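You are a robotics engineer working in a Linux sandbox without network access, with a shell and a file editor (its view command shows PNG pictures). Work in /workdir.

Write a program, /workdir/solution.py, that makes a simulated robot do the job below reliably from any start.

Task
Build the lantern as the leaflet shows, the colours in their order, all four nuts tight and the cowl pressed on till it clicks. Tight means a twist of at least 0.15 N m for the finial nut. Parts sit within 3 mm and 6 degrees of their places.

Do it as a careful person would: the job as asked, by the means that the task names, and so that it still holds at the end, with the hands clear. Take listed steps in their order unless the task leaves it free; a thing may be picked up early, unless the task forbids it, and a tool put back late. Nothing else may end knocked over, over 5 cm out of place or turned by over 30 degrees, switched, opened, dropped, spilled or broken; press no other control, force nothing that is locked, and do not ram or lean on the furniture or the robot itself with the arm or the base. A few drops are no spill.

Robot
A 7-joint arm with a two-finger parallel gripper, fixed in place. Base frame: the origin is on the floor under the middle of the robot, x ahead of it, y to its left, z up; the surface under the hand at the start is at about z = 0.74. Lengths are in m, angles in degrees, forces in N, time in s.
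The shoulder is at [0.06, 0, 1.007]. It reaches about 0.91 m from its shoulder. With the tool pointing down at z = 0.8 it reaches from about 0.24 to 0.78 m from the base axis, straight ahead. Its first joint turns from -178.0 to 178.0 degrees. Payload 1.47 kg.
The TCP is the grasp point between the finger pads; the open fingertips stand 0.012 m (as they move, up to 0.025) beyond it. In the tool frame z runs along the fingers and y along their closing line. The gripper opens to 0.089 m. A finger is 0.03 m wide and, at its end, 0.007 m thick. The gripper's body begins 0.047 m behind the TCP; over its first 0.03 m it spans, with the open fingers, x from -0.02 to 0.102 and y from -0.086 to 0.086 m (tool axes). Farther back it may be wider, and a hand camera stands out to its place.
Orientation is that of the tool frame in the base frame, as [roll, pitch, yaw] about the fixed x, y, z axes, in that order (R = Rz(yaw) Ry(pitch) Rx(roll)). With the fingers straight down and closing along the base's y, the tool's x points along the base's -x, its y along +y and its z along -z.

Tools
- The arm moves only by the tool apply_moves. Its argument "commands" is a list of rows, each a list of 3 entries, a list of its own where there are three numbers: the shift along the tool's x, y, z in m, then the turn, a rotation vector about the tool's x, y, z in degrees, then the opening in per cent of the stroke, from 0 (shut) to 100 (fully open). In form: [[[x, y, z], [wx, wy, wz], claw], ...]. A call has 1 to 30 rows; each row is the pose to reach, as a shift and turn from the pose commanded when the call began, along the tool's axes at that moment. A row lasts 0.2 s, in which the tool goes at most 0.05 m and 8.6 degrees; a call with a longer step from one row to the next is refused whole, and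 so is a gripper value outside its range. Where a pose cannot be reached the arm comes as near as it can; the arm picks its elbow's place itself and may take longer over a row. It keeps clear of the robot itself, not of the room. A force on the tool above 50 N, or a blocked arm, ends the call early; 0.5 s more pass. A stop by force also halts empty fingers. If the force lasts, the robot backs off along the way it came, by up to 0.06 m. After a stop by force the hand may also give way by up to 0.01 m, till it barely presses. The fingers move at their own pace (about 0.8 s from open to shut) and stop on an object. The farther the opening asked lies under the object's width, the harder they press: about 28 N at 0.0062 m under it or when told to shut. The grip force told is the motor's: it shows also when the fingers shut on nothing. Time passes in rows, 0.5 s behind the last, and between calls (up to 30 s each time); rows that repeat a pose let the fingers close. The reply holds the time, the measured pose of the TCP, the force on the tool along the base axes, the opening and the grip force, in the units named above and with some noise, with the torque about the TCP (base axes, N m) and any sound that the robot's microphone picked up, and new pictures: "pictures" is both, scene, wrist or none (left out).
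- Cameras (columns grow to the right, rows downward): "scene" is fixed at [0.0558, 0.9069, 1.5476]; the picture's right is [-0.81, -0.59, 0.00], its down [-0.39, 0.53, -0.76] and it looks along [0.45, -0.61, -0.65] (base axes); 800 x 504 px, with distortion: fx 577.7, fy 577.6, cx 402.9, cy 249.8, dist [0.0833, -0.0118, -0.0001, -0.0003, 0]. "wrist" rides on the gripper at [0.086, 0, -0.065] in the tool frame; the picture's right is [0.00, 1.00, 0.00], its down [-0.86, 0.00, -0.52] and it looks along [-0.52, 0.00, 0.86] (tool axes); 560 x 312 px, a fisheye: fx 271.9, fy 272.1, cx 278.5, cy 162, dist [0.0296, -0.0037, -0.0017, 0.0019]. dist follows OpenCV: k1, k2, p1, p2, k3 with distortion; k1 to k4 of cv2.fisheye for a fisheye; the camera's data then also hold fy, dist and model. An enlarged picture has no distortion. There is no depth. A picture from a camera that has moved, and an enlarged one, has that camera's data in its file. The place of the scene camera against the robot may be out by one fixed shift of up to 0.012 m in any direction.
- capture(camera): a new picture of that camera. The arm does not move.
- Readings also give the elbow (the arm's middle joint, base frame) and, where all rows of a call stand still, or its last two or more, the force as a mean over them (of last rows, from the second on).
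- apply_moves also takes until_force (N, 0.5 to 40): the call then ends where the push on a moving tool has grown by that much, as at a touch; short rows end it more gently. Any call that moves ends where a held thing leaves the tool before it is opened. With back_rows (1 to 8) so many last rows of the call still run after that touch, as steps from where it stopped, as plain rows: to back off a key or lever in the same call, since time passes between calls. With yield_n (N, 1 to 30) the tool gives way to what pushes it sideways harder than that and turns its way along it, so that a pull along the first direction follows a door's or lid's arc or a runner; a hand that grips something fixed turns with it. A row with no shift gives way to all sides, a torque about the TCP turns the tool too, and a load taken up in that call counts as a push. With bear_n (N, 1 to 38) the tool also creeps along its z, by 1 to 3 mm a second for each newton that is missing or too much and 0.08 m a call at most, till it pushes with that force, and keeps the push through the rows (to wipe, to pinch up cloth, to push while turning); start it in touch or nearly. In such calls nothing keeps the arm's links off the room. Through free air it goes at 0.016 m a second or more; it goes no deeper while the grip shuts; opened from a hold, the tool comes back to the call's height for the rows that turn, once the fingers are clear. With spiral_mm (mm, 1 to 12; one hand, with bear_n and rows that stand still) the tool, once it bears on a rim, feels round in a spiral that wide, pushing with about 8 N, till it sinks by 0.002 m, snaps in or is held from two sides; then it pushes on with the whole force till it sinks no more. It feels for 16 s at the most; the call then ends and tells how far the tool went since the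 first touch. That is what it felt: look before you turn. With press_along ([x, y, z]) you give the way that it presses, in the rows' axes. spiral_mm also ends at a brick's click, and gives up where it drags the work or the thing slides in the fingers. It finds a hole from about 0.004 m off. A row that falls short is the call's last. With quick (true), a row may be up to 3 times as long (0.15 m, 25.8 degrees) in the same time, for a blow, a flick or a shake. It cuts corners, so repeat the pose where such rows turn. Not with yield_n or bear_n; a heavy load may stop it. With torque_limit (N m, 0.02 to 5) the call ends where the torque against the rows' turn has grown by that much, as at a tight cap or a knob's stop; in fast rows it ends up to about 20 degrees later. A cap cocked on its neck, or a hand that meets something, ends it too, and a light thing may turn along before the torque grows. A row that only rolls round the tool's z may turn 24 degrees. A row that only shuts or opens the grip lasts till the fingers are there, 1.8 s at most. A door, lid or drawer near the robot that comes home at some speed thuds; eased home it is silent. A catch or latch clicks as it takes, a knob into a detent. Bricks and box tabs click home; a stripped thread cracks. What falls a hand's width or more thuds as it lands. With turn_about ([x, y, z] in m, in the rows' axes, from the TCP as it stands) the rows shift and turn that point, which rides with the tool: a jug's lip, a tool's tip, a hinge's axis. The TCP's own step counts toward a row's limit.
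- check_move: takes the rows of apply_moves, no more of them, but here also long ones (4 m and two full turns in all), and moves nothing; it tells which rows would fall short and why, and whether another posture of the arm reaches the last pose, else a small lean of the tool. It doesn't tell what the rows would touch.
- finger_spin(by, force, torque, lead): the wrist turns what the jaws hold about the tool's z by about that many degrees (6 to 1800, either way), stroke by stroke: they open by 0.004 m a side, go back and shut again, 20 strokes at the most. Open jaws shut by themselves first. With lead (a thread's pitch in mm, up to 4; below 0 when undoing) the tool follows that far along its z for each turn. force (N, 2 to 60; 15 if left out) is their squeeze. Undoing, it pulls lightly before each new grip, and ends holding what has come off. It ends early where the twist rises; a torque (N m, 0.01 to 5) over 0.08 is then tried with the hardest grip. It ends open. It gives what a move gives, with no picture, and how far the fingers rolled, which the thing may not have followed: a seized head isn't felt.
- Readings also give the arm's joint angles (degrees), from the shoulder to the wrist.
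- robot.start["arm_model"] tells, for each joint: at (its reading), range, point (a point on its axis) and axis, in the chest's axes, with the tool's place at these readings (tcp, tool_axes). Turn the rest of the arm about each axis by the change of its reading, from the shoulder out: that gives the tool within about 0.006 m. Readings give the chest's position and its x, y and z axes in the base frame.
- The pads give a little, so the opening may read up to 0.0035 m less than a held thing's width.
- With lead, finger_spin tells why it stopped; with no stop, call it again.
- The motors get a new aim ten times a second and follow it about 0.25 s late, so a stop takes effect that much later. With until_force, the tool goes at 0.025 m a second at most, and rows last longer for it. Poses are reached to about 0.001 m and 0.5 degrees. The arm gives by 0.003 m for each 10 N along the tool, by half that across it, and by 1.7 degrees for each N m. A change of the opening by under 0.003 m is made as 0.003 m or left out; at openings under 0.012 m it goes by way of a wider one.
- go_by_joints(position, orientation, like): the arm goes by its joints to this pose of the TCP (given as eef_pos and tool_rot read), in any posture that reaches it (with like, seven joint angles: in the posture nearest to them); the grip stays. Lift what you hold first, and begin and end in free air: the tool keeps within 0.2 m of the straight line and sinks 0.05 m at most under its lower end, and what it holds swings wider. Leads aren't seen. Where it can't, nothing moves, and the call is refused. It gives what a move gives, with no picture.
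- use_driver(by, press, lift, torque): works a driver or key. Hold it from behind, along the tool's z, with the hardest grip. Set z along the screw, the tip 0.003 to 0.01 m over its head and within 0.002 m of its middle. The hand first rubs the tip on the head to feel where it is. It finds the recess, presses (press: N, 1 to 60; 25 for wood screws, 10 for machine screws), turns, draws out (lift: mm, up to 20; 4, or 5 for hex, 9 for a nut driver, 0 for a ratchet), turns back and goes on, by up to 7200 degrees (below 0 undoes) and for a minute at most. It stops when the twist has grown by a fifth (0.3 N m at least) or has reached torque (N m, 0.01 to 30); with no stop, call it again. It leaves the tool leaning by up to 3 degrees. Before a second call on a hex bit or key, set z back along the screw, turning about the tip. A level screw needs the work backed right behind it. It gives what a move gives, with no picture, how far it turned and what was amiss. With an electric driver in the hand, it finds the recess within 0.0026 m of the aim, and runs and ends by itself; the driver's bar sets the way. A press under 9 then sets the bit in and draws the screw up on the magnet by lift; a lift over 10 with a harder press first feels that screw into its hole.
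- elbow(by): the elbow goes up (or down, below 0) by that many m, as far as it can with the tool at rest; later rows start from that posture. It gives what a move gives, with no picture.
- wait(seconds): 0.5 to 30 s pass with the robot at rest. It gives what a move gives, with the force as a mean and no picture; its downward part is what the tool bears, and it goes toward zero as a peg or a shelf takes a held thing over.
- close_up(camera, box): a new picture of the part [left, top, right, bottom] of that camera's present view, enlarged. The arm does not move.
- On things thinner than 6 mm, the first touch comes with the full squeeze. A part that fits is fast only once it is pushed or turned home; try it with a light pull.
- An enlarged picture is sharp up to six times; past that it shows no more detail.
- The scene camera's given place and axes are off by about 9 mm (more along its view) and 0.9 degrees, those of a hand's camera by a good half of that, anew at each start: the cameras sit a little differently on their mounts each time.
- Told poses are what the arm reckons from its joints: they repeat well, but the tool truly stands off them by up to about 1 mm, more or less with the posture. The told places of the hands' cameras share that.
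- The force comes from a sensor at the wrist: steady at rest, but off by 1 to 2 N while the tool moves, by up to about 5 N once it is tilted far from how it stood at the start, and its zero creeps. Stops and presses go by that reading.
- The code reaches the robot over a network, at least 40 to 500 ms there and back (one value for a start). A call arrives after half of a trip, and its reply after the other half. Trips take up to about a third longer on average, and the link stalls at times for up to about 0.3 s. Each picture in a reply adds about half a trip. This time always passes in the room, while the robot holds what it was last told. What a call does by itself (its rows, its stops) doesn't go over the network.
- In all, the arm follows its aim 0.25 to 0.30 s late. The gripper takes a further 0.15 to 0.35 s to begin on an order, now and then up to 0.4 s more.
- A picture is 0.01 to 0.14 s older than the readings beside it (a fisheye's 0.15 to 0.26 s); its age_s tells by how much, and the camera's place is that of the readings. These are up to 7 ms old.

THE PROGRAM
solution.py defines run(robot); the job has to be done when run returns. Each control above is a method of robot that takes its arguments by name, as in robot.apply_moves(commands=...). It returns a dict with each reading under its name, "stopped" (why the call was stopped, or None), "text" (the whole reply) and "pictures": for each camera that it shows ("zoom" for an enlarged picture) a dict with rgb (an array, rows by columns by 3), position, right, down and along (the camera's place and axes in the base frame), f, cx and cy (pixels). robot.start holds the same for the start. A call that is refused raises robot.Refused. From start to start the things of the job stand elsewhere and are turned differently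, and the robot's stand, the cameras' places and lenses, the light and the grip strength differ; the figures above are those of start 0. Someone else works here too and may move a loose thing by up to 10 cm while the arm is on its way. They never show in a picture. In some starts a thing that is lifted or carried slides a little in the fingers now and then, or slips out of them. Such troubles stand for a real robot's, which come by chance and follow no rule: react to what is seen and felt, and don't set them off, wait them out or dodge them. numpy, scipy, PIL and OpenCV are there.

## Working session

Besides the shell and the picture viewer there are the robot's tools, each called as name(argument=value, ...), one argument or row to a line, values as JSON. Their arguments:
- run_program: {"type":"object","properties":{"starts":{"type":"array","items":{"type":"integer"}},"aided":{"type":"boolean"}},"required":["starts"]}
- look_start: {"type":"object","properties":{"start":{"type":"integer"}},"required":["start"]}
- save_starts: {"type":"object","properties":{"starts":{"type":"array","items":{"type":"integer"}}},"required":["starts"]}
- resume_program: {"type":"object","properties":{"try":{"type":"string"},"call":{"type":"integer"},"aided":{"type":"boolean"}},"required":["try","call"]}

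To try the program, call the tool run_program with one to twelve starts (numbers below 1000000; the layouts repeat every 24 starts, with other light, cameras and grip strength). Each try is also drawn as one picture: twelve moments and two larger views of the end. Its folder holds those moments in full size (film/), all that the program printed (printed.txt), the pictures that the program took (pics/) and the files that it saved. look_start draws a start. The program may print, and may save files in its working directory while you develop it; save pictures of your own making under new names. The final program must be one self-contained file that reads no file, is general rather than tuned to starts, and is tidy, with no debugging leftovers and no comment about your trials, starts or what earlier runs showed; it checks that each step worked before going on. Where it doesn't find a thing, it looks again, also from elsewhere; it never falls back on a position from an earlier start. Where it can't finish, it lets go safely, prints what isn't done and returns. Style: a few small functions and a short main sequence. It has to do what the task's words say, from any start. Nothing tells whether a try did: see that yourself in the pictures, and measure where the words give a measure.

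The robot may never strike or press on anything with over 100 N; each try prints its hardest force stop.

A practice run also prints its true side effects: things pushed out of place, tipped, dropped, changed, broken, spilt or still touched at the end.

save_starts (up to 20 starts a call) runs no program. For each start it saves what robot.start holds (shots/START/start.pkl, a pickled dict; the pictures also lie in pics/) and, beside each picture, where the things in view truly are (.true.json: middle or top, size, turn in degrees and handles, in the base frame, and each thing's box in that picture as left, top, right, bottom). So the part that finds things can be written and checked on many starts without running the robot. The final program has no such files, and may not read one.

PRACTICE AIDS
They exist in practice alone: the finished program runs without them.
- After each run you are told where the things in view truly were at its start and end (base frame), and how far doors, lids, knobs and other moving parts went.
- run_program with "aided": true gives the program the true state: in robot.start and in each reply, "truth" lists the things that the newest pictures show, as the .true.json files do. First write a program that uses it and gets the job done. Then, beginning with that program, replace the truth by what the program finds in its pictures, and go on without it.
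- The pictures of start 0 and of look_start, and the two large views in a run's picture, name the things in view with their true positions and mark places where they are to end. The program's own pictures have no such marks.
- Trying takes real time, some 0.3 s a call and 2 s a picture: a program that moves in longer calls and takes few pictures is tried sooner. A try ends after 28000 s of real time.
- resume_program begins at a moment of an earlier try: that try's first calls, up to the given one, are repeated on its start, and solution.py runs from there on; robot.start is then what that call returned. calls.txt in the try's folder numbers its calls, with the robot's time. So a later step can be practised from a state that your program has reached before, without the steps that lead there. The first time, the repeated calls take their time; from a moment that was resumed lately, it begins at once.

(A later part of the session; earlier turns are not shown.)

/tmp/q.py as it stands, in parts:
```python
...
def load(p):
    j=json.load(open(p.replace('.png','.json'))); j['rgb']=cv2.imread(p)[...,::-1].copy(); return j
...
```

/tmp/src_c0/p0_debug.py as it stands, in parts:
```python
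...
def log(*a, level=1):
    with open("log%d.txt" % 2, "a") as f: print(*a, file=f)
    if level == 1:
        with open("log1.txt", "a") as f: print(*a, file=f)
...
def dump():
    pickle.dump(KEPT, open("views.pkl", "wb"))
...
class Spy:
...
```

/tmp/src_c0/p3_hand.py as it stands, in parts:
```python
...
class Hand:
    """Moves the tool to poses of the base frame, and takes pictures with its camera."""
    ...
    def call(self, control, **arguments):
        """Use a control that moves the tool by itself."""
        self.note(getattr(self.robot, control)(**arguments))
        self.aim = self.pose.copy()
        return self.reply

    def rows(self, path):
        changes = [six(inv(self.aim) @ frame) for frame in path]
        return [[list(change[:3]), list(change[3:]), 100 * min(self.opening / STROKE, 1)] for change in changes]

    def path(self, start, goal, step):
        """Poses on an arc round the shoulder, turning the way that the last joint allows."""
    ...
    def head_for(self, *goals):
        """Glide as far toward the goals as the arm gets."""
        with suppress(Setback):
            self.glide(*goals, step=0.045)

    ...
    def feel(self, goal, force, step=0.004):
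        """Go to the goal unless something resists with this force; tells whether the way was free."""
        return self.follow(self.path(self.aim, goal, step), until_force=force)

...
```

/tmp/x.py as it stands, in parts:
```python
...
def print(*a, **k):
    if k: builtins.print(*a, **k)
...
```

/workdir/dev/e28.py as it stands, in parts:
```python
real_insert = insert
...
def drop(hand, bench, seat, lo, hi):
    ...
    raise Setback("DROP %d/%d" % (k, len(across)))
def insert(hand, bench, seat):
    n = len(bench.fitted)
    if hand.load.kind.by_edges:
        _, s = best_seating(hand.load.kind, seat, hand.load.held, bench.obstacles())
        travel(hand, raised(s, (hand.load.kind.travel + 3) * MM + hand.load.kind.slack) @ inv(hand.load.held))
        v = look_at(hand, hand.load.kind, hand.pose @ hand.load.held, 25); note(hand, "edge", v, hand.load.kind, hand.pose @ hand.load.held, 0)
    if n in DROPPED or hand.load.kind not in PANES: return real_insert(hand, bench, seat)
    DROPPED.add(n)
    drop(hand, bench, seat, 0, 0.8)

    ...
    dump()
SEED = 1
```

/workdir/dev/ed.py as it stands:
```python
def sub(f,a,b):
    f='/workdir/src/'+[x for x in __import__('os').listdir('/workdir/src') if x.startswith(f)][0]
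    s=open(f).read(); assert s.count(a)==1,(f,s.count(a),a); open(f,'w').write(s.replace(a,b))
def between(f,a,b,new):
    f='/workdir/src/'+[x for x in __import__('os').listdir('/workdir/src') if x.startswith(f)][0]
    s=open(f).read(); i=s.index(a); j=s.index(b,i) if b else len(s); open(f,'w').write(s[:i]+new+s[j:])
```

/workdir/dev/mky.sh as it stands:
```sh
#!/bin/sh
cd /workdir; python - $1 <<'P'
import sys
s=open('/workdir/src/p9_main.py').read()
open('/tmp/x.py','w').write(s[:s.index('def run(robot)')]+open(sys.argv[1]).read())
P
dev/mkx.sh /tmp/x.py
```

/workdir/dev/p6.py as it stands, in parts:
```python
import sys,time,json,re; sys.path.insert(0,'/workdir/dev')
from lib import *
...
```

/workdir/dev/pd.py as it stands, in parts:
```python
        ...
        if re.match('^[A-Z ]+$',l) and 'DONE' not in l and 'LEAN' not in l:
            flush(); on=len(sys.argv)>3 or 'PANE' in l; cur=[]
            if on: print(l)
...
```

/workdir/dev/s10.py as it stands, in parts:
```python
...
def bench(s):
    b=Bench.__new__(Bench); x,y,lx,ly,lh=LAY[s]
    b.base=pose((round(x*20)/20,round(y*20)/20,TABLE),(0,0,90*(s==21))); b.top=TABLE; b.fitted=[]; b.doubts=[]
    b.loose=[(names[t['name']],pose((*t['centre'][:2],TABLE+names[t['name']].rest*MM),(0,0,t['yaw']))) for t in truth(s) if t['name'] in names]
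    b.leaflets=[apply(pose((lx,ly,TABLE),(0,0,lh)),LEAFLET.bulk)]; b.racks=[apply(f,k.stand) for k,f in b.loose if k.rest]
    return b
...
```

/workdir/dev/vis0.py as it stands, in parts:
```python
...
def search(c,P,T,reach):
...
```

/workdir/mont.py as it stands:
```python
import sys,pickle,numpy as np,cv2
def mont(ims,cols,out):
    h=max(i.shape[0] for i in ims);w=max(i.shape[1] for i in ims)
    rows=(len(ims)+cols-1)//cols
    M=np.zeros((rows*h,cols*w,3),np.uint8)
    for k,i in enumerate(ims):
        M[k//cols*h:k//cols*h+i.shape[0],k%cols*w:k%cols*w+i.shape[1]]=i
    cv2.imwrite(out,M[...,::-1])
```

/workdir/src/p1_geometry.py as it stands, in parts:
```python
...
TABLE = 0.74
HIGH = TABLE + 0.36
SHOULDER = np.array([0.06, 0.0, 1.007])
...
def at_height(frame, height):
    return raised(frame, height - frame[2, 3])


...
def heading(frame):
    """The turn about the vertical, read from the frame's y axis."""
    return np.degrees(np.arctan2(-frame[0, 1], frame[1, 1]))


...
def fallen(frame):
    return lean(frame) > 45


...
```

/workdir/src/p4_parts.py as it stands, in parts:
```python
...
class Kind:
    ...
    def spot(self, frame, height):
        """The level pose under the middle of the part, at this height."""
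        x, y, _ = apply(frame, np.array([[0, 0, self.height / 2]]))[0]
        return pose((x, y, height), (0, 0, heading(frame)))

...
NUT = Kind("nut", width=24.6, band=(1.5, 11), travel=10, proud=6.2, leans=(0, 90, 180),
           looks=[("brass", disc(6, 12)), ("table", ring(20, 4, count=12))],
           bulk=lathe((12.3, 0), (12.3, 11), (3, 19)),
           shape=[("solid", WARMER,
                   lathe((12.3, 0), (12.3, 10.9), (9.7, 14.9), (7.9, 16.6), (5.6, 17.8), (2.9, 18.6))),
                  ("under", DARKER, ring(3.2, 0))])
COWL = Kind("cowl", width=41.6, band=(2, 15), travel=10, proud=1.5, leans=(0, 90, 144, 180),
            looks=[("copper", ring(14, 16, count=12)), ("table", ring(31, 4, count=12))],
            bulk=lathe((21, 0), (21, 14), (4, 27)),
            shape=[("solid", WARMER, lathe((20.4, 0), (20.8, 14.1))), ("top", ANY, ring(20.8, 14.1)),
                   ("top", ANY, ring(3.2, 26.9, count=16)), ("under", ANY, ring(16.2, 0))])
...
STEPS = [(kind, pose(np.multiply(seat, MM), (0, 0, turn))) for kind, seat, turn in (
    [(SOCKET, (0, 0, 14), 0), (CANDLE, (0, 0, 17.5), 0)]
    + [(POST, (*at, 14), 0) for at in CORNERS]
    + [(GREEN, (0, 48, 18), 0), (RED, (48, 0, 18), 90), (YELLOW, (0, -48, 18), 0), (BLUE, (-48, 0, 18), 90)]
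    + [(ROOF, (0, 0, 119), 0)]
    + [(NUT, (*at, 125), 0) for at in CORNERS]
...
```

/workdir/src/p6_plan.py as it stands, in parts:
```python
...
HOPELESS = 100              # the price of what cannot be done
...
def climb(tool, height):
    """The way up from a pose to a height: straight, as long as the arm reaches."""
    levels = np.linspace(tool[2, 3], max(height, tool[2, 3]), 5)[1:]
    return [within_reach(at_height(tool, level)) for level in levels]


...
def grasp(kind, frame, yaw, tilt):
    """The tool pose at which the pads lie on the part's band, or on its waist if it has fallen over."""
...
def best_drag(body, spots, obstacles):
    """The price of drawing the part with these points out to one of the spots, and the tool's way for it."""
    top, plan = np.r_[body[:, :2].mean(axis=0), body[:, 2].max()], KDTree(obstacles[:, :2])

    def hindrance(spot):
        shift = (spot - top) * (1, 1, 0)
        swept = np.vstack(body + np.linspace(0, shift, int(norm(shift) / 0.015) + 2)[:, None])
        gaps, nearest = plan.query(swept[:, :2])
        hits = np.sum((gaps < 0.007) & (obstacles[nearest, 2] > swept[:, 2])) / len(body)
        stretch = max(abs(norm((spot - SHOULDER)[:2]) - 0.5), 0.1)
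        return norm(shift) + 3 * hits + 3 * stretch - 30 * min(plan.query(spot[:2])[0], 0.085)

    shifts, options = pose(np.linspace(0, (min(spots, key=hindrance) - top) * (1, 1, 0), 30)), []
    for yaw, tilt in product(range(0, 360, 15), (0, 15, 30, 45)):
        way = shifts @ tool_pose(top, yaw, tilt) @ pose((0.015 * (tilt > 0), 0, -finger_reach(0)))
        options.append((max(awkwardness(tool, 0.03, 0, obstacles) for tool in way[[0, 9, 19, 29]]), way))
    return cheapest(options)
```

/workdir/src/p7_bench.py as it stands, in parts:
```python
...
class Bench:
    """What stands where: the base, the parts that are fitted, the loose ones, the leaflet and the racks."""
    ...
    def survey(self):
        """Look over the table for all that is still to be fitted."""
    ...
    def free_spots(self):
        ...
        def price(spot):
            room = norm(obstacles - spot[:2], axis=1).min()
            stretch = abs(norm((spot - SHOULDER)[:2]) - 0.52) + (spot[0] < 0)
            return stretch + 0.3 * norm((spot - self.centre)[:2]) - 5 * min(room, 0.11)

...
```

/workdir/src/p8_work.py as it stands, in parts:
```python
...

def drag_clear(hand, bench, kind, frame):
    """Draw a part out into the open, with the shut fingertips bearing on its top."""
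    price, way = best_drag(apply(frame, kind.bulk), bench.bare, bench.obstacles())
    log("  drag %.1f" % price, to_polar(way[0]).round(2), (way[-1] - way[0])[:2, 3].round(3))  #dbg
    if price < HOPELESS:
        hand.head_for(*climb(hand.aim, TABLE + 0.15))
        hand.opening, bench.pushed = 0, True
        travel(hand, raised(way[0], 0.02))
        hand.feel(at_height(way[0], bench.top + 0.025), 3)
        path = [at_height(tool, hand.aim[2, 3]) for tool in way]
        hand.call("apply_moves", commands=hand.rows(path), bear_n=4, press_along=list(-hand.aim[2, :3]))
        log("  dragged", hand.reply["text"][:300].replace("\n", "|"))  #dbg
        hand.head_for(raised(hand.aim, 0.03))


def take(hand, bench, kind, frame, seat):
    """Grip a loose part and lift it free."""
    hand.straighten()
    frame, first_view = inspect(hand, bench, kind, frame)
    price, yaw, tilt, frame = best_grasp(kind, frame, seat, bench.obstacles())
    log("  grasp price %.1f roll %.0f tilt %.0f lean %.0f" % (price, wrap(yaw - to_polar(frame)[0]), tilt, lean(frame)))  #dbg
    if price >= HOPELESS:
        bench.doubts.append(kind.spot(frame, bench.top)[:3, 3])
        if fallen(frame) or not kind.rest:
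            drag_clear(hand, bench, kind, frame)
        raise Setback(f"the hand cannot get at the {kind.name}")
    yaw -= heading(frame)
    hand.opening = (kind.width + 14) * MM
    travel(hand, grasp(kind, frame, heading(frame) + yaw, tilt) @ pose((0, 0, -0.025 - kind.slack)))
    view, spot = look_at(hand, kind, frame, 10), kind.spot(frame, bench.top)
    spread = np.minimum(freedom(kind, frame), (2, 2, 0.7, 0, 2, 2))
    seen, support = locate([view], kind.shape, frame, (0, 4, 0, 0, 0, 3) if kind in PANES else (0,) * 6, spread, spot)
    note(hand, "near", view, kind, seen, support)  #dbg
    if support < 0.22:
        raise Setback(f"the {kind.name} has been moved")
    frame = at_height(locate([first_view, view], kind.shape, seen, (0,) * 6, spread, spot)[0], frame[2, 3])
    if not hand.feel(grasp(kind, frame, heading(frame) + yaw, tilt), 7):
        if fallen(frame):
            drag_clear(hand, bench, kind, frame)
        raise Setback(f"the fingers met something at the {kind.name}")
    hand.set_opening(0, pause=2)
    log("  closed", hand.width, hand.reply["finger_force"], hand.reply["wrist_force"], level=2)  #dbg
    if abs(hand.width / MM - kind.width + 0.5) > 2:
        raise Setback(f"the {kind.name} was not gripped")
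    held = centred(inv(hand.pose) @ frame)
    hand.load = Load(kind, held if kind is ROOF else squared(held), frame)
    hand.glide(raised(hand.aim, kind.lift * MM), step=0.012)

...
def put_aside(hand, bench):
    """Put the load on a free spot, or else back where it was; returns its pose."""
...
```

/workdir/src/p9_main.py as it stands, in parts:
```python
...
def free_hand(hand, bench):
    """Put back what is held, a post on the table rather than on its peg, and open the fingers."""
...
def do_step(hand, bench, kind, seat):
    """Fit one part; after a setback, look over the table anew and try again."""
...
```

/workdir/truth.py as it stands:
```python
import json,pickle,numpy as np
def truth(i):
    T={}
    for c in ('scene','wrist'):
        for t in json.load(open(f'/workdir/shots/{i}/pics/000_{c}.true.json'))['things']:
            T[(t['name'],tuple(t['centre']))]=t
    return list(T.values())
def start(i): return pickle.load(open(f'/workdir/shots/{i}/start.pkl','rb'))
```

View /workdir/v/wedged.png

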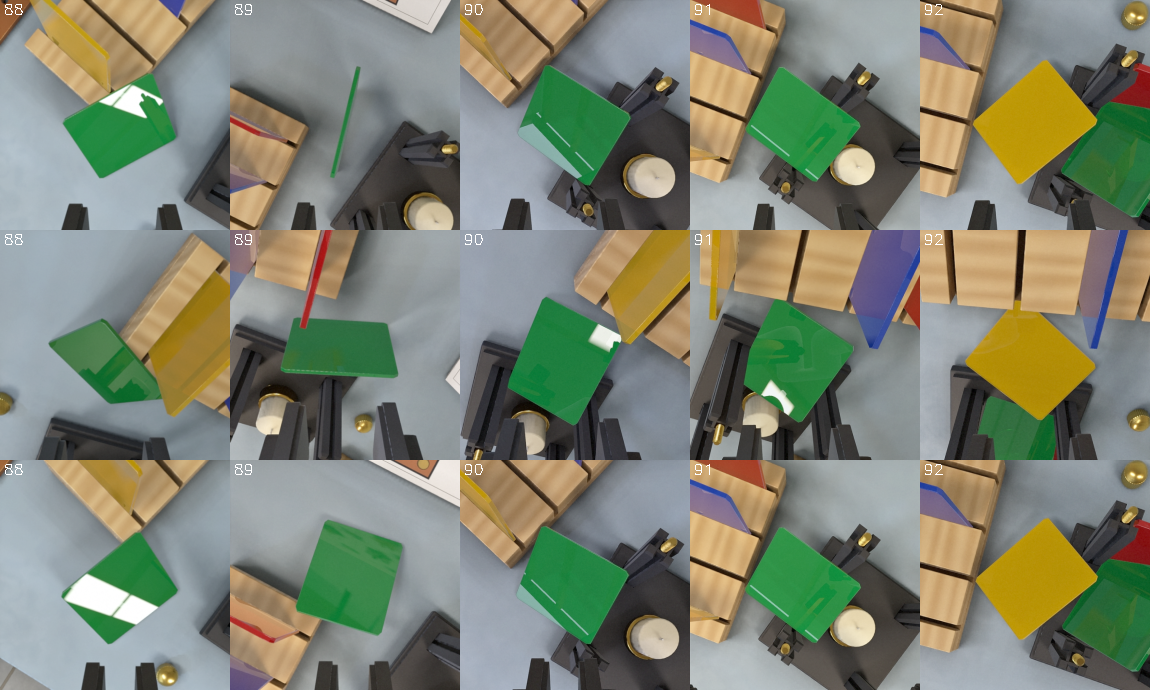

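```bash
cd /workdir && grep -n "height < \|ease_in\|def height" -A0 /tmp/final_b.py src/*; grep -c "down 5 " runs/057_*/log1.txt runs/058_*/log1.txt runs/06[013]*/log1.txt | tr '\n' ' '; sed -n '/GREEN PANE/,/RED PANE/p' runs/063_start92/log1.txt | grep -v "down 12\|NOTE" | tail -32 | cut -c1-130
```

```text
/tmp/final_b.py:473:    def height(self):
--
/tmp/final_b.py:1141:    return hand.pose[2, 3] - height < 0.0015
--
/tmp/final_b.py:1144:def ease_in(hand, seat):
--
/tmp/final_b.py:1159:        entered = kind.travel < 50 or ease_in(hand, seat)
--
src/p4_parts.py:29:    def height(self):
--
src/p8_work.py:206:    return hand.pose[2, 3] - height < 0.0015
--
src/p8_work.py:209:def ease_in(hand, seat):
--
src/p8_work.py:225:        entered = kind.height < 60 or ease_in(hand, seat)
runs/057_start116/log1.txt:35 runs/057_start84/log1.txt:96 runs/057_start85/log1.txt:35 runs/057_start86/log1.txt:131 runs/057_start87/log1.txt:73 runs/057_start88/log1.txt:53 runs/058_start85/log1.txt:29 runs/058_start86/log1.txt:13 runs/058_start88/log1.txt:26 runs/058_start89/log1.txt:33 runs/060_start90/log1.txt:0 runs/060_start91/log1.txt:0 runs/060_start92/log1.txt:0 runs/060_start93/log1.txt:0 runs/060_start94/log1.txt:0 runs/061_start90/log1.txt:0 runs/061_start91/log1.txt:0 runs/061_start92/log1.txt:0 runs/061_start93/log1.txt:0 runs/063_start87/log1.txt:0 runs/063_start88/log1.txt:0 runs/063_start89/log1.txt:0 runs/063_start90/log1.txt:0 runs/063_start91/log1.txt:0 runs/063_start92/log1.txt:0   drag 0.0 [-27.37   0.46   0.77  -2.63   0.  ] [-0.002  0.001]
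  dragged t: 474.3|eef_pos: [0.4643, -0.2092, 0.7684]|tool_rot: [-179.9, 0.0, -30.1]|wrist_force: [-0.5, 0.1, 6.0]|torque: [0.04, 
SETBACK the fingers met something at the green pane 0.0 None t 476 [ 464. -209.  797.] None
  TRUTH [('green pane', [0.463, -0.209, 0.742], 90)]
  inspect #62 [224] [ 419.3 -183.5  739.8] sup 0.86 t 552 err [-0.4  0.6 -1. ] tilt 90/89 dyaw -89.9
  grasp price 34.6 roll -3 tilt -30 lean 89
  near #64 [226] [ 417.7 -185.4  741. ] sup 0.50 t 559 err [-0.9  0.6 -0.9] tilt 90/90 dyaw -87.4
  edge #65 [234] [599.8 148.7 880.7] sup 0.00 t 579 err [ 0.1  1.6 -0.3] tilt 180/0 dyaw -90.0
  seat price 8.8 [13.38  0.55  0.89 76.57 60.01]
  down 6 [ 0.1 -0.1 57.5  0.2  0.   0.1] [-0.1, -0.8, 1.6] [-0.07, 0.11, 0.08] 
  hold #66 [242] [599.5 145.7 868.7] sup 0.67 t 593 err [ -0.4   1.3 -11.3] tilt 178/1 dyaw 90.0
    held change [ -1.5   0.1 -10.7   0.    0.4   0. ] 0.0828
  down 6 [-0.6 -0.1 46.8  0.   0.3  0.1] [0.0, -0.8, 1.7] [-0.02, 0.13, 0.13] 
  hold #67 [247] [599.7 144.4 869.5] sup 0.56 t 601 err [ -0.3   0.7 -11.5] tilt 178/1 dyaw -89.9
    held change [-3.1  0.1 -0.   0.1  1.3  0. ] 0.0828
  down 6 [-0.1 -0.3 46.7 -0.1  0.   0.2] [-0.1, -0.7, 1.9] [-0.05, 0.14, 0.12] 
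  hold #68 [252] [599.7 147.8 867.7] sup 0.53 t 609 err [ -0.2   3.3 -12.3] tilt 176/1 dyaw 90.0
    held change [-1.   0.1 -1.3  0.   0.6  0. ] 0.0828
  down 6 [ 0.3  0.  45.3  0.   0.   0.1] [0.5, -0.3, 1.5] [-0.05, 0.14, 0.14] 
  hold #69 [257] [599.7 148.8 868.7] sup 0.36 t 617 err [ -0.3   4.3 -12.3] tilt 175/1 dyaw -89.9
    held change [-1.1  0.2  0.1  0.1  0.7  0. ] 0.0828
  down 6 [ 0.9 -0.6 46.7  0.  -0.2 -0.3] [0.3, -0.4, 2.0] [-0.08, 0.2, 0.14] 
  hold #70 [262] [598.7 148.6 869.3] sup 0.27 t 625 err [  0.7   5.6 -11.7] tilt 175/0 dyaw 89.8
    held change [ 0.3  0.   0.5 -0.   0.1  0. ] 0.0828
  down 6 [ 0.4 -0.5 45.2  0.  -0.1 -0.1] [0.6, -0.4, 1.1] [-0.06, 0.14, 0.15] 
  hold #71 [267] [599.9 147.2 870.2] sup 0.28 t 634 err [ -0.    6.4 -11.8] tilt 173/0 dyaw 89.8
    held change [ 0.1  0.2  0.4  0.1  0.2 -0. ] 0.0828
  down 6 [ -5.7  -1.7 -26.4  -0.2   0.2  -1. ] [0.9, -1.3, -0.1] [-0.07, 0.09, 0.07] 
  stop at 0.1 [-0.1, 0.8, 0.8] 
  pressed 0.0 [-0.3, 1.0, 4.7] 
  DONE
RED PANE
```

```bash
cd /workdir && python - <<'P'
import sys; sys.path.insert(0,'/workdir/dev')
from ed import *
sub('p8','kind.height < 60 or','kind.height < 0.06 or')
sub('p8','''    if not hand.feel(grasp(kind, frame, heading(frame) + yaw, tilt), 7):
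''','''    tool = grasp(kind, frame, heading(frame) + yaw, tilt)
    if not hand.feel(tool, 7) and norm((hand.pose - tool)[:3, 3]) > 0.005:
''')
sub('p8','''        path = [at_height(tool, hand.aim[2, 3]) for tool in way]
        hand.call("apply_moves", commands=hand.rows(path), bear_n=4, press_along=list(-hand.aim[2, :3]))
''','''        path = [at_height(tool, hand.aim[2, 3]) for tool in [way[0]] * 5 + list(way)]
        hand.call("apply_moves", commands=hand.rows(path), bear_n=8, press_along=list(-hand.aim[2, :3]))
''')
sub('p6','(1, 1, 0), 30)), []','(1, 1, 0), 25)), []')
sub('p6','for tool in way[[0, 9, 19, 29]])','for tool in way[::8])')
s=open('/workdir/dev/e28.py').read()
s=s[:s.index('def insert(')]+'''
class Got(Exception): pass
PENDING = [False]
def insert(hand, bench, seat):
    if hand.load.kind not in (NUT, COWL): return real_insert(hand, bench, seat)
    if PENDING[0]:
        PENDING[0] = False
        drop(hand, bench, seat, 0.55, 1.0)
    frame = put_aside(hand, bench)
    raise Got()

def run(robot):
    global RNG
    robot = Spy(robot)
    hand = Hand(robot); bench = Bench(hand)
    RNG = np.random.default_rng(SEED + int(abs(robot.start["pictures"]["scene"]["f"]) * 1000) + int(abs(robot.start["eef_pos"][1]) * 1e4))
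    for kind, seat in STEPS[:11]:
        do_step(hand, bench, kind, seat)
    lost = set()
    for trial in range(8):
        kind, seat = STEPS[15] if trial % 2 == 0 else STEPS[11 + trial // 2]
        if kind in lost: continue
        PENDING[0] = True; bench.doubts = []; bench.upset = set()
        if trial > 1: bench.survey()
        try:
            do_step(hand, bench, kind, seat)
        except Got:
            log("  DONE")
        except Exception as t:
            log("  LOST", t); lost.add(kind)
            if not isinstance(t, DeadEnd): log(traceback.format_exc())
            free_hand(hand, bench)
    hand.head_for(*climb(hand.aim, HIGH))
    dump()
SEED = 2
'''
open('/workdir/dev/e29.py','w').write(s)
P
dev/mky.sh dev/e29.py && echo ok
```

```text
ok
```

run_program(
  starts=[125,87,91,93],
  aided=true,
)

```text
start 125: the program ran to its end; ended at 1724 s after 833 calls; force stops 0; side effects: none; picture: runs/064_start125/film.png
truly, at the start (base frame, m): candle socket middle [0.445, 0.18, 0.75], turned 28.0 degrees; votive candle middle [0.685, -0.123, 0.767], turned -3.0 degrees; corner post middle [0.648, 0.135, 0.818], turned -83.0 degrees; blue pane middle [0.553, 0.474, 0.802], turned -80.0 degrees; corner post middle [0.655, 0.075, 0.818], turned -83.0 degrees; yellow pane middle [0.455, 0.456, 0.802], turned -80.0 degrees; corner post middle [0.662, 0.016, 0.818], turned -83.0 degrees; red pane middle [0.603, 0.482, 0.802], turned -80.0 degrees; corner post middle [0.669, -0.044, 0.818], turned -83.0 degrees; green pane middle [0.504, 0.465, 0.802], turned -80.0 degrees; lantern roof middle [0.47, 0.695, 0.766], turned 136.0 degrees; finial nut middle [0.368, 0.293, 0.749], turned 112.0 degrees; finial nut middle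 [0.369, -0.15, 0.749], turned 53.0 degrees; finial nut middle [0.569, 0.136, 0.749], turned -132.0 degrees; finial nut middle [0.432, 0.266, 0.749], turned -135.0 degrees; chimney cowl middle [0.558, 0.043, 0.753], turned -145.0 degrees
truly, at the end (base frame, m): corner post middle [0.598, 0.348, 0.807], turned 180.0 degrees; corner post middle [0.502, 0.348, 0.807], turned -90.0 degrees; yellow pane middle [0.551, 0.251, 0.809], turned 180.0 degrees; corner post middle [0.598, 0.252, 0.807], turned 1.0 degrees; corner post middle [0.502, 0.252, 0.807], turned -90.0 degrees; green pane middle [0.55, 0.348, 0.809], turned 180.0 degrees; lantern roof middle [0.55, 0.3, 0.885], turned 90.0 degrees; finial nut middle [0.542, -0.19, 0.749], turned 52.0 degrees; finial nut middle [0.506, 0.027, 0.749], turned 30.0 degrees; finial nut middle [0.569, 0.136, 0.749], turned -132.0 degrees; finial nut middle [0.599, 0.24, 0.88], turned 73.0 degrees; chimney cowl middle [0.562, 0.244, 0.88], turned -120.0 degrees; post block middle [0.658, 0.045, 0.77], turned -83.0 degrees; lantern base middle [0.55, 0.3, 0.807], turned -90.0 degrees

start 87: the program ran to its end; ended at 1478 s after 765 calls; force stops 0; side effects: none; picture: runs/064_start87/film.png
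truly, at the start (base frame, m): candle socket middle [0.408, 0.042, 0.75], turned 159.0 degrees; votive candle middle [0.543, -0.252, 0.767], turned -173.0 degrees; corner post middle [0.639, 0.043, 0.818], turned -93.0 degrees; blue pane middle [0.642, 0.426, 0.802], turned -81.0 degrees; corner post middle [0.635, -0.017, 0.818], turned -93.0 degrees; yellow pane middle [0.543, 0.411, 0.802], turned -81.0 degrees; corner post middle [0.632, -0.077, 0.818], turned -93.0 degrees; red pane middle [0.692, 0.434, 0.802], turned -81.0 degrees; corner post middle [0.629, -0.137, 0.818], turned -93.0 degrees; green pane middle [0.593, 0.418, 0.802], turned -81.0 degrees; lantern roof middle [0.569, 0.598, 0.766], turned 161.0 degrees; finial nut middle [0.795, -0.108, 0.749], turned -104.0 degrees; finial nut middle [0.685, 0.192, 0.749], turned -167.0 degrees; finial nut middle [0.515, -0.021, 0.749], turned -160.0 degrees; finial nut middle [0.649, -0.206, 0.749], turned 133.0 degrees; chimney cowl middle [0.46, -0.086, 0.753], turned -134.0 degrees
truly, at the end (base frame, m): corner post middle [0.502, 0.248, 0.807], turned -90.0 degrees; blue pane middle [0.502, 0.2, 0.809], turned -90.0 degrees; corner post middle [0.598, 0.248, 0.807], turned 179.0 degrees; yellow pane middle [0.55, 0.152, 0.809], turned -180.0 degrees; corner post middle [0.598, 0.152, 0.807], turned -1.0 degrees; corner post middle [0.502, 0.152, 0.807], turned -91.0 degrees; green pane middle [0.55, 0.248, 0.809], turned 180.0 degrees; lantern roof middle [0.55, 0.201, 0.885], turned 90.0 degrees; finial nut middle [0.795, -0.108, 0.749], turned -104.0 degrees; finial nut middle [0.685, 0.192, 0.749], turned -167.0 degrees; finial nut middle [0.589, 0.02, 0.749], turned -128.0 degrees; finial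 nut middle [0.649, -0.206, 0.749], turned 133.0 degrees; chimney cowl middle [0.524, 0.243, 0.883], turned 113.0 degrees; post block middle [0.636, -0.047, 0.77], turned -94.0 degrees; lantern base middle [0.55, 0.2, 0.807], turned -90.0 degrees

start 91: the program ran to its end; ended at 1854 s after 785 calls; force stops 0; side effects: none; picture: runs/064_start91/film.png
truly, at the start (base frame, m): candle socket middle [0.364, 0.28, 0.75], turned -35.0 degrees; votive candle middle [0.413, 0.04, 0.767], turned -161.0 degrees; corner post middle [0.614, 0.113, 0.818], turned -102.0 degrees; blue pane middle [0.508, 0.439, 0.802], turned -76.0 degrees; corner post middle [0.602, 0.054, 0.818], turned -102.0 degrees; yellow pane middle [0.411, 0.414, 0.802], turned -76.0 degrees; corner post middle [0.59, -0.004, 0.818], turned -102.0 degrees; red pane middle [0.557, 0.451, 0.802], turned -76.0 degrees; corner post middle [0.578, -0.063, 0.818], turned -102.0 degrees; green pane middle [0.46, 0.427, 0.802], turned -76.0 degrees; lantern roof middle [0.495, 0.627, 0.766], turned -100.0 degrees; finial nut middle [0.312, -0.033, 0.749], turned 127.0 degrees; finial nut middle [0.623, 0.191, 0.749], turned -100.0 degrees; finial nut middle [0.532, -0.178, 0.749], turned 47.0 degrees; finial nut middle [0.692, -0.201, 0.749], turned 1.0 degrees; chimney cowl middle [0.444, -0.138, 0.753], turned 165.0 degrees
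truly, at the end (base frame, m): corner post middle [0.452, 0.202, 0.807], turned -90.0 degrees; blue pane middle [0.452, 0.249, 0.809], turned -90.0 degrees; corner post middle [0.452, 0.298, 0.807], turned -180.0 degrees; yellow pane middle [0.501, 0.202, 0.809], turned 180.0 degrees; corner post middle [0.548, 0.202, 0.807], turned 180.0 degrees; corner post middle [0.548, 0.298, 0.807], turned -180.0 degrees; lantern roof middle [0.501, 0.251, 0.885], turned -90.0 degrees; finial nut middle [0.545, 0.285, 0.879], turned 166.0 degrees; finial nut middle [0.545, -0.205, 0.749], turned -16.0 degrees; finial nut middle [0.583, 0.075, 0.774], turned 59.0 degrees; finial nut middle [0.692, -0.201, 0.749], turned 1.0 degrees; chimney cowl middle [0.472, -0.312, 0.753], turned 11.0 degrees; post block middle [0.595, 0.025, 0.77], turned -102.0 degrees

start 93: the program ran to its end; ended at 1698 s after 841 calls; force stops 0; side effects: none; picture: runs/064_start93/film.png
truly, at the start (base frame, m): candle socket middle [0.203, 0.702, 0.75], turned -82.0 degrees; votive candle middle [0.462, 0.433, 0.767], turned -70.0 degrees; corner post middle [0.427, 0.55, 0.818], turned 6.0 degrees; blue pane middle [0.014, 0.595, 0.802], turned -9.0 degrees; corner post middle [0.487, 0.555, 0.818], turned 6.0 degrees; yellow pane middle [-0.001, 0.496, 0.802], turned -9.0 degrees; corner post middle [0.547, 0.561, 0.818], turned 6.0 degrees; red pane middle [0.022, 0.644, 0.802], turned -9.0 degrees; corner post middle [0.606, 0.567, 0.818], turned 6.0 degrees; green pane middle [0.006, 0.546, 0.802], turned -9.0 degrees; lantern roof middle [-0.215, 0.51, 0.766], turned 58.0 degrees; finial nut middle [0.481, 0.692, 0.749], turned -66.0 degrees; finial nut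 middle [0.391, 0.383, 0.749], turned -99.0 degrees; finial nut middle [0.317, 0.421, 0.749], turned 98.0 degrees; finial nut middle [0.534, 0.345, 0.749], turned -31.0 degrees; chimney cowl middle [0.239, 0.361, 0.753], turned -29.0 degrees
truly, at the end (base frame, m): corner post middle [0.247, 0.549, 0.807], turned 90.0 degrees; yellow pane middle [0.247, 0.5, 0.809], turned -90.0 degrees; corner post middle [0.248, 0.452, 0.807], turned 90.0 degrees; lantern roof middle [0.2, 0.5, 0.885], turned 0.0 degrees; finial nut middle [0.481, 0.692, 0.749], turned -66.0 degrees; finial nut middle [0.252, 0.434, 0.875], turned 1.0 degrees; finial nut middle [0.23, 0.695, 0.749], turned 29.0 degrees; finial nut middle [0.519, 0.371, 0.749], turned -60.0 degrees; chimney cowl middle [0.22, 0.443, 0.879], turned 68.0 degrees; post block middle [0.517, 0.558, 0.77], turned 6.0 degrees
```

```bash
cd /workdir && python - <<'P'
s=open('dev/pd.py').read()
s=s.replace("on=len(sys.argv)>3 or 'PANE' in l","on=bool(re.search(sys.argv[3] if len(sys.argv)>3 else 'PANE',l))")
s=s.replace("""m=re.search(r'(\\[[-\\d., ]+\\]), (\\d+)',l); cur.append(m[1].replace(' ','')+m[2] if m else '?')""","""m=[a.replace(' ','')+b for a,b in re.findall(r'(\\[[-\\d., ]+\\]), (\\d+)',l) if not(a.endswith('0.749]') and b=='0')]; cur.append(' '.join(m))""")
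open('dev/pd.py','w').write(s)
P
python dev/pd.py 064 '*' 'NUT|COWL' | cut -c1-200
```

```text
== 064_start125
COWL
    DROP 6/8
    [0.562,0.244,0.88]3 | insp 0.00 e126.2 | cowl is not where it was seen
    ..x8
    LOST
NUT
    DROP 12/21
     | insp 0.76 e0.8 | g0.0 r1 t0 l0 | near 0.62 e0.9 | park 0.0 | DONE
NUT
    DROP 8/9
    [0.599,0.24,0.88]30 | insp 0.81 e0.8 | g1.5 r49 t0 l0 | near 0.52 e0.9 | park 0.0 | DONE
NUT
    insp 0.65 e0.8 | g0.0 r-3 t0 l0 | near 0.71 e0.9 | arm was stopped: stopped in row 9: held 
    [0.599,0.24,0.88]30 | insp 0.82 e1.2 | g0.0 r-4 t0 l0 | near 0.74 e1.2 | park 0.0 | DONE
NUT
    DROP 4/7
    [0.456,0.179,0.751]149 [0.599,0.24,0.88]30 | insp 0.52 e4.5 | g3.2 r-84 t-25 l180 | near 0.15 e3.9 | nut has been moved
    ..x1
    [0.456,0.179,0.751]149 [0.599,0.24,0.88]30 | insp 0.65 e4.7 | g36.3 r-51 t50 l90 | near 0.34 e4.4 | park 35.3 | insp 0.64 e3.0 | g3.4 r-97 t-25 l90 | near 0.42 e1.7 | nut was not gripped
    [0.504,0.023,0.751]149 [0.599,0.24,0.88]30 | insp 0.75 e2.9 | g3.5 r-102 t-25 l90 | near 0.45 e2.7 | park 7.0 | insp 0.48 e3.7 | g3.0 r75 t-25 l90 | near 0.21 e3.7 | nut has been moved
    [0.521,0.002,0.749]180 [0.599,0.24,0.88]30 | insp 0.87 e0.4 | g2.7 r-45 t-25 l180 | near 0.52 e0.4 | park 37.0 | arm was stopped: stopped in row 8: held 
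    [0.435,-0.046,0.753]90 [0.599,0.24,0.88]30 | insp 0.80 e0.9 | g2.7 r42 t-25 l90 | near 0.76 e0.8 | park 7.0 | insp 0.82 e0.8 | g0.0 r-3 t0 l0 | near 0.67 e1.1 | park 0.0 | DONE
== 064_start87
COWL
    DROP 6/10
    [0.532,0.105,0.753]0 | insp 0.70 e0.9 | g26.1 r77 t55 l0 | near 0.71 e1.5 | park 5.9 | DONE
NUT
    DROP 6/10
     | insp 0.86 e0.9 | g0.0 r22 t0 l0 | near 0.74 e0.9 | park 0.0 | DONE
COWL
    DROP 7/8
    [0.524,0.243,0.883]12 | insp 0.07 e129.9 | cowl is not where it was seen
    ..x8
    LOST
NUT
    DROP 4/6
     | insp 0.84 e0.9 | g17.9 r-2 t0 l0 | near 0.33 e0.9 | fingers met something at nut
    ..x3
     | insp 0.91 e0.9 | g17.3 r-2 t0 l0 | near 0.19 e0.9 | nut has been moved
     | insp 0.84 e0.9 | g18.5 r-2 t0 l0 | near 0.36 e0.9 | fingers met something at nut
    ..x3
    LOST
== 064_start91
COWL
    DROP 8/13
    [0.516,0.128,0.753]0 | insp 0.77 e0.8 | g10.6 r-106 t-15 l0 | near 0.66 e0.8 | park 1.5 | DONE
NUT
    DROP 14/15
    [0.545,0.285,0.88]27 | insp 0.94 e0.8 | g0.0 r6 t0 l0 | near 0.76 e1.0 | park 0.0 | DONE
COWL
    DROP 10/18
    [0.531,0.006,0.753]0 | insp 0.74 e0.8 | g1.6 r-16 t0 l0 | near 0.61 e0.9 | park 0.0 | DONE
NUT
    DROP 7/12
    [0.545,0.285,0.88]27 [0.583,0.075,0.774]0 | insp 0.85 e0.8 | g10.6 r-4 t-15 l0 | near 0.83 e1.0 | park 1.5 | insp 0.84 e0.8 | g0.0 r-7 t0 l0 | near 0.71 e0.9 | park 0.0 | DONE
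COWL
    DROP 13/18
    [0.536,0.167,0.762]86 | insp 0.58 e1.1 | g55.4 r61 t45 l90 | near 0.42 e1.1 | park 34.8 | insp 0.09 e24.7 | cowl is not where it was seen
    ..x1
    [0.472,-0.315,0.761]94 | insp 0.55 e0.9 | g2.6 r-23 t-25 l90 | near 0.50 e0.2 | park 7.0 | insp 0.88 e0.8 | g0.0 r7 t0 l0 | near 0.84 e1.2 | park 0.0 | DONE
NUT
    DROP 10/16
    [0.545,0.285,0.879]26 [0.583,0.075,0.774]0 | insp 0.75 e0.8 | g22.8 r135 t40 l0 | near 0.72 e1.0 | park 4.3 | insp 0.97 e0.8 | g0.0 r-7 t0 l0 | near 0.71 e0.9 | park 0.0 | DONE
COWL
    DROP 10/18
    [0.534,0.038,0.753]0 | insp 0.77 e0.8 | g0.0 r-5 t0 l0 | near 0.75 e1.2 | park 0.0 | DONE
NUT
    DROP 13/14
    [0.545,0.285,0.879]26 [0.583,0.075,0.774]0 | insp 0.85 e0.8 | g15.9 r72 t60 l0 | near 0.58 e0.9 | park 6.8 | insp 0.75 e0.8 | g0.0 r7 t0 l0 | near 0.71 e0.9 | park 0.0 | DONE
== 064_start93
COWL
    DROP 12/16
    [0.216,0.461,0.885]20 | insp 0.00 e130.9 | cowl is not where it was seen
    ..x8
    LOST
NUT
    DROP 4/7
     | insp 0.76 e1.1 | g32.9 r-85 t50 l0 | near 0.65 e1.2 | park 5.5 | insp 0.78 e1.1 | g8.5 r-1 t5 l0 | near 0.75 e1.2 | park 0.5 | insp 0.84 e1.1 | g8.5 r-1 t5 l0 | near 0.60 e1.2 | park 0.5 | insp
     | insp 0.84 e1.1 | g0.0 r-4 t0 l0 | near 0.71 e1.3 | park 0.0 | DONE
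NUT
    DROP 5/8
     | insp 0.78 e1.1 | g11.6 r-64 t-20 l0 | near 0.64 e1.2 | park 2.0 | insp 0.88 e1.1 | g0.0 r-2 t0 l0 | near 0.55 e1.3 | park 0.0 | DONE
NUT
    DROP 5/9
    [0.252,0.434,0.875]0 | insp 0.00 e147.8 | nut is not where it was seen
    ..x1
    [0.252,0.434,0.875]0 | insp 0.94 e1.1 | g0.0 r-6 t0 l0 | near 0.60 e1.3 | park 0.0 | DONE
NUT
    DROP 4/6
    [0.252,0.434,0.875]0 | insp 0.84 e1.1 | g16.0 r104 t55 l0 | near 0.68 e1.3 | park 5.9 | insp 0.83 e1.1 | g0.0 r6 t0 l0 | near 0.45 e1.2 | park 0.0 | DONE
```

```bash
cd /workdir && grep -n "grasp price 32.9" -A22 runs/064_start93/log1.txt | cut -c1-150 | grep -v "near\|NOTE" | head -20; python - <<'P'
import sys; sys.path.insert(0,'/workdir/dev')
from lib import *
ims=[cv2.imread(sorted(glob.glob('runs/064_start%d/film/*'%s))[-1]) for s in (125,)]
print(sorted(glob.glob('runs/064_start125/film/*'))[-3:], ims[0].shape)
P
```

```text
155:  grasp price 32.9 roll -85 tilt 50 lean 0
157-  park 5.5 lean 0 [75.78  0.71  0.77 74.22 49.8 ]
158-  set down [-0.3 -0.   0.1  0.1 -0.2 -0.2] [1.3, -0.4, 1.4] [30.0, 96.8, 84.9, 58.0, -44.1, 63.1, -76.9]
161-  inspect #145 [495] [229.6 694.7 740.6] sup 0.78 t 1041 err [-0.4 -0.3  1.1] tilt 0/0
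162-  grasp price 8.5 roll -1 tilt 5 lean 0
164-  park 0.5 lean 0 [76.23  0.71  0.77 -1.23  5.  ]
165-  set down [ 0.5  0.   0.3 -0.  -0.1 -0.1] [0.2, -0.2, -0.7] [75.1, 60.5, 2.1, 58.5, -2.3, 56.0, 2.3]
166-  inspect #148 [508] [229.8 695.1 740.6] sup 0.84 t 1074 err [-0.2  0.1  1.1] tilt 0/0
167-  grasp price 8.5 roll -1 tilt 5 lean 0
169-  park 0.5 lean 0 [76.23  0.71  0.77 -1.23  5.1 ]
170-  set down [ 0.6 -0.   0.3  0.1 -0.1 -0.2] [0.0, -0.3, -0.8] [75.0, 60.2, 2.1, 58.9, -2.2, 55.7, 2.4]
171-  inspect #151 [521] [229.1 695.1 740.6] sup 0.78 t 1108 err [-0.9 -0.9  1.1] tilt 0/0
172-  grasp price 8.5 roll -1 tilt 5 lean 0
174-  park 0.5 lean 0 [76.23  0.71  0.77 -1.23  5.1 ]
175-  set down [-0.1 -0.1  0.1  0.   0.1 -0.2] [0.3, -0.2, -0.7] [75.5, 60.3, 1.3, 58.9, -1.5, 55.8, 2.2]
176-  inspect #154 [534] [229.7 694.4 740.6] sup 0.81 t 1142 err [-0.3 -0.6  1.1] tilt 0/0
177-  grasp price 8.5 roll -1 tilt 5 lean 0
['runs/064_start125/film/09_1233s.png', 'runs/064_start125/film/10_1446s.png', 'runs/064_start125/film/11_1724s.png'] (400, 640, 3)
```

```bash
cd /workdir && python - <<'P'
import sys; sys.path.insert(0,'/workdir/dev')
from ed import *
sub('p7','''            room = norm(obstacles - spot[:2], axis=1).min()
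            stretch = abs(norm((spot - SHOULDER)[:2]) - 0.52) + (spot[0] < 0)
''','''            room, distance = norm(obstacles - spot[:2], axis=1).min(), norm((spot - SHOULDER)[:2])
            stretch = abs(distance - 0.52) + (spot[0] < 0 or distance > 0.66) / 3
''')
sub('p8','''        if fallen(frame) or not kind.rest:
            drag_clear(hand, bench, kind, frame)
''','''        drag_clear(hand, bench, kind, frame)
''')
sub('p8','''        if fallen(frame):
            drag_clear(hand, bench, kind, frame)
''','''        if kind.by_edges or kind in bench.upset:
            drag_clear(hand, bench, kind, frame)
''')
sub('p8','''    """Draw a part out into the open, with the shut fingertips bearing on its top."""
''','''    """Draw a part out into the open, with the shut fingertips bearing on its top; not one that stands in a rack."""
''')
sub('p8','''    if price < HOPELESS:
        hand.head_for(*climb(hand.aim, TABLE + 0.15))''','''    if price < HOPELESS and (fallen(frame) or not kind.rest):
        hand.head_for(*climb(hand.aim, TABLE + 0.15))''')
P
sed -i 's/^SEED = 1/SEED = 1/' dev/e28.py; dev/mky.sh dev/e28.py
```

```text
(no output)
```

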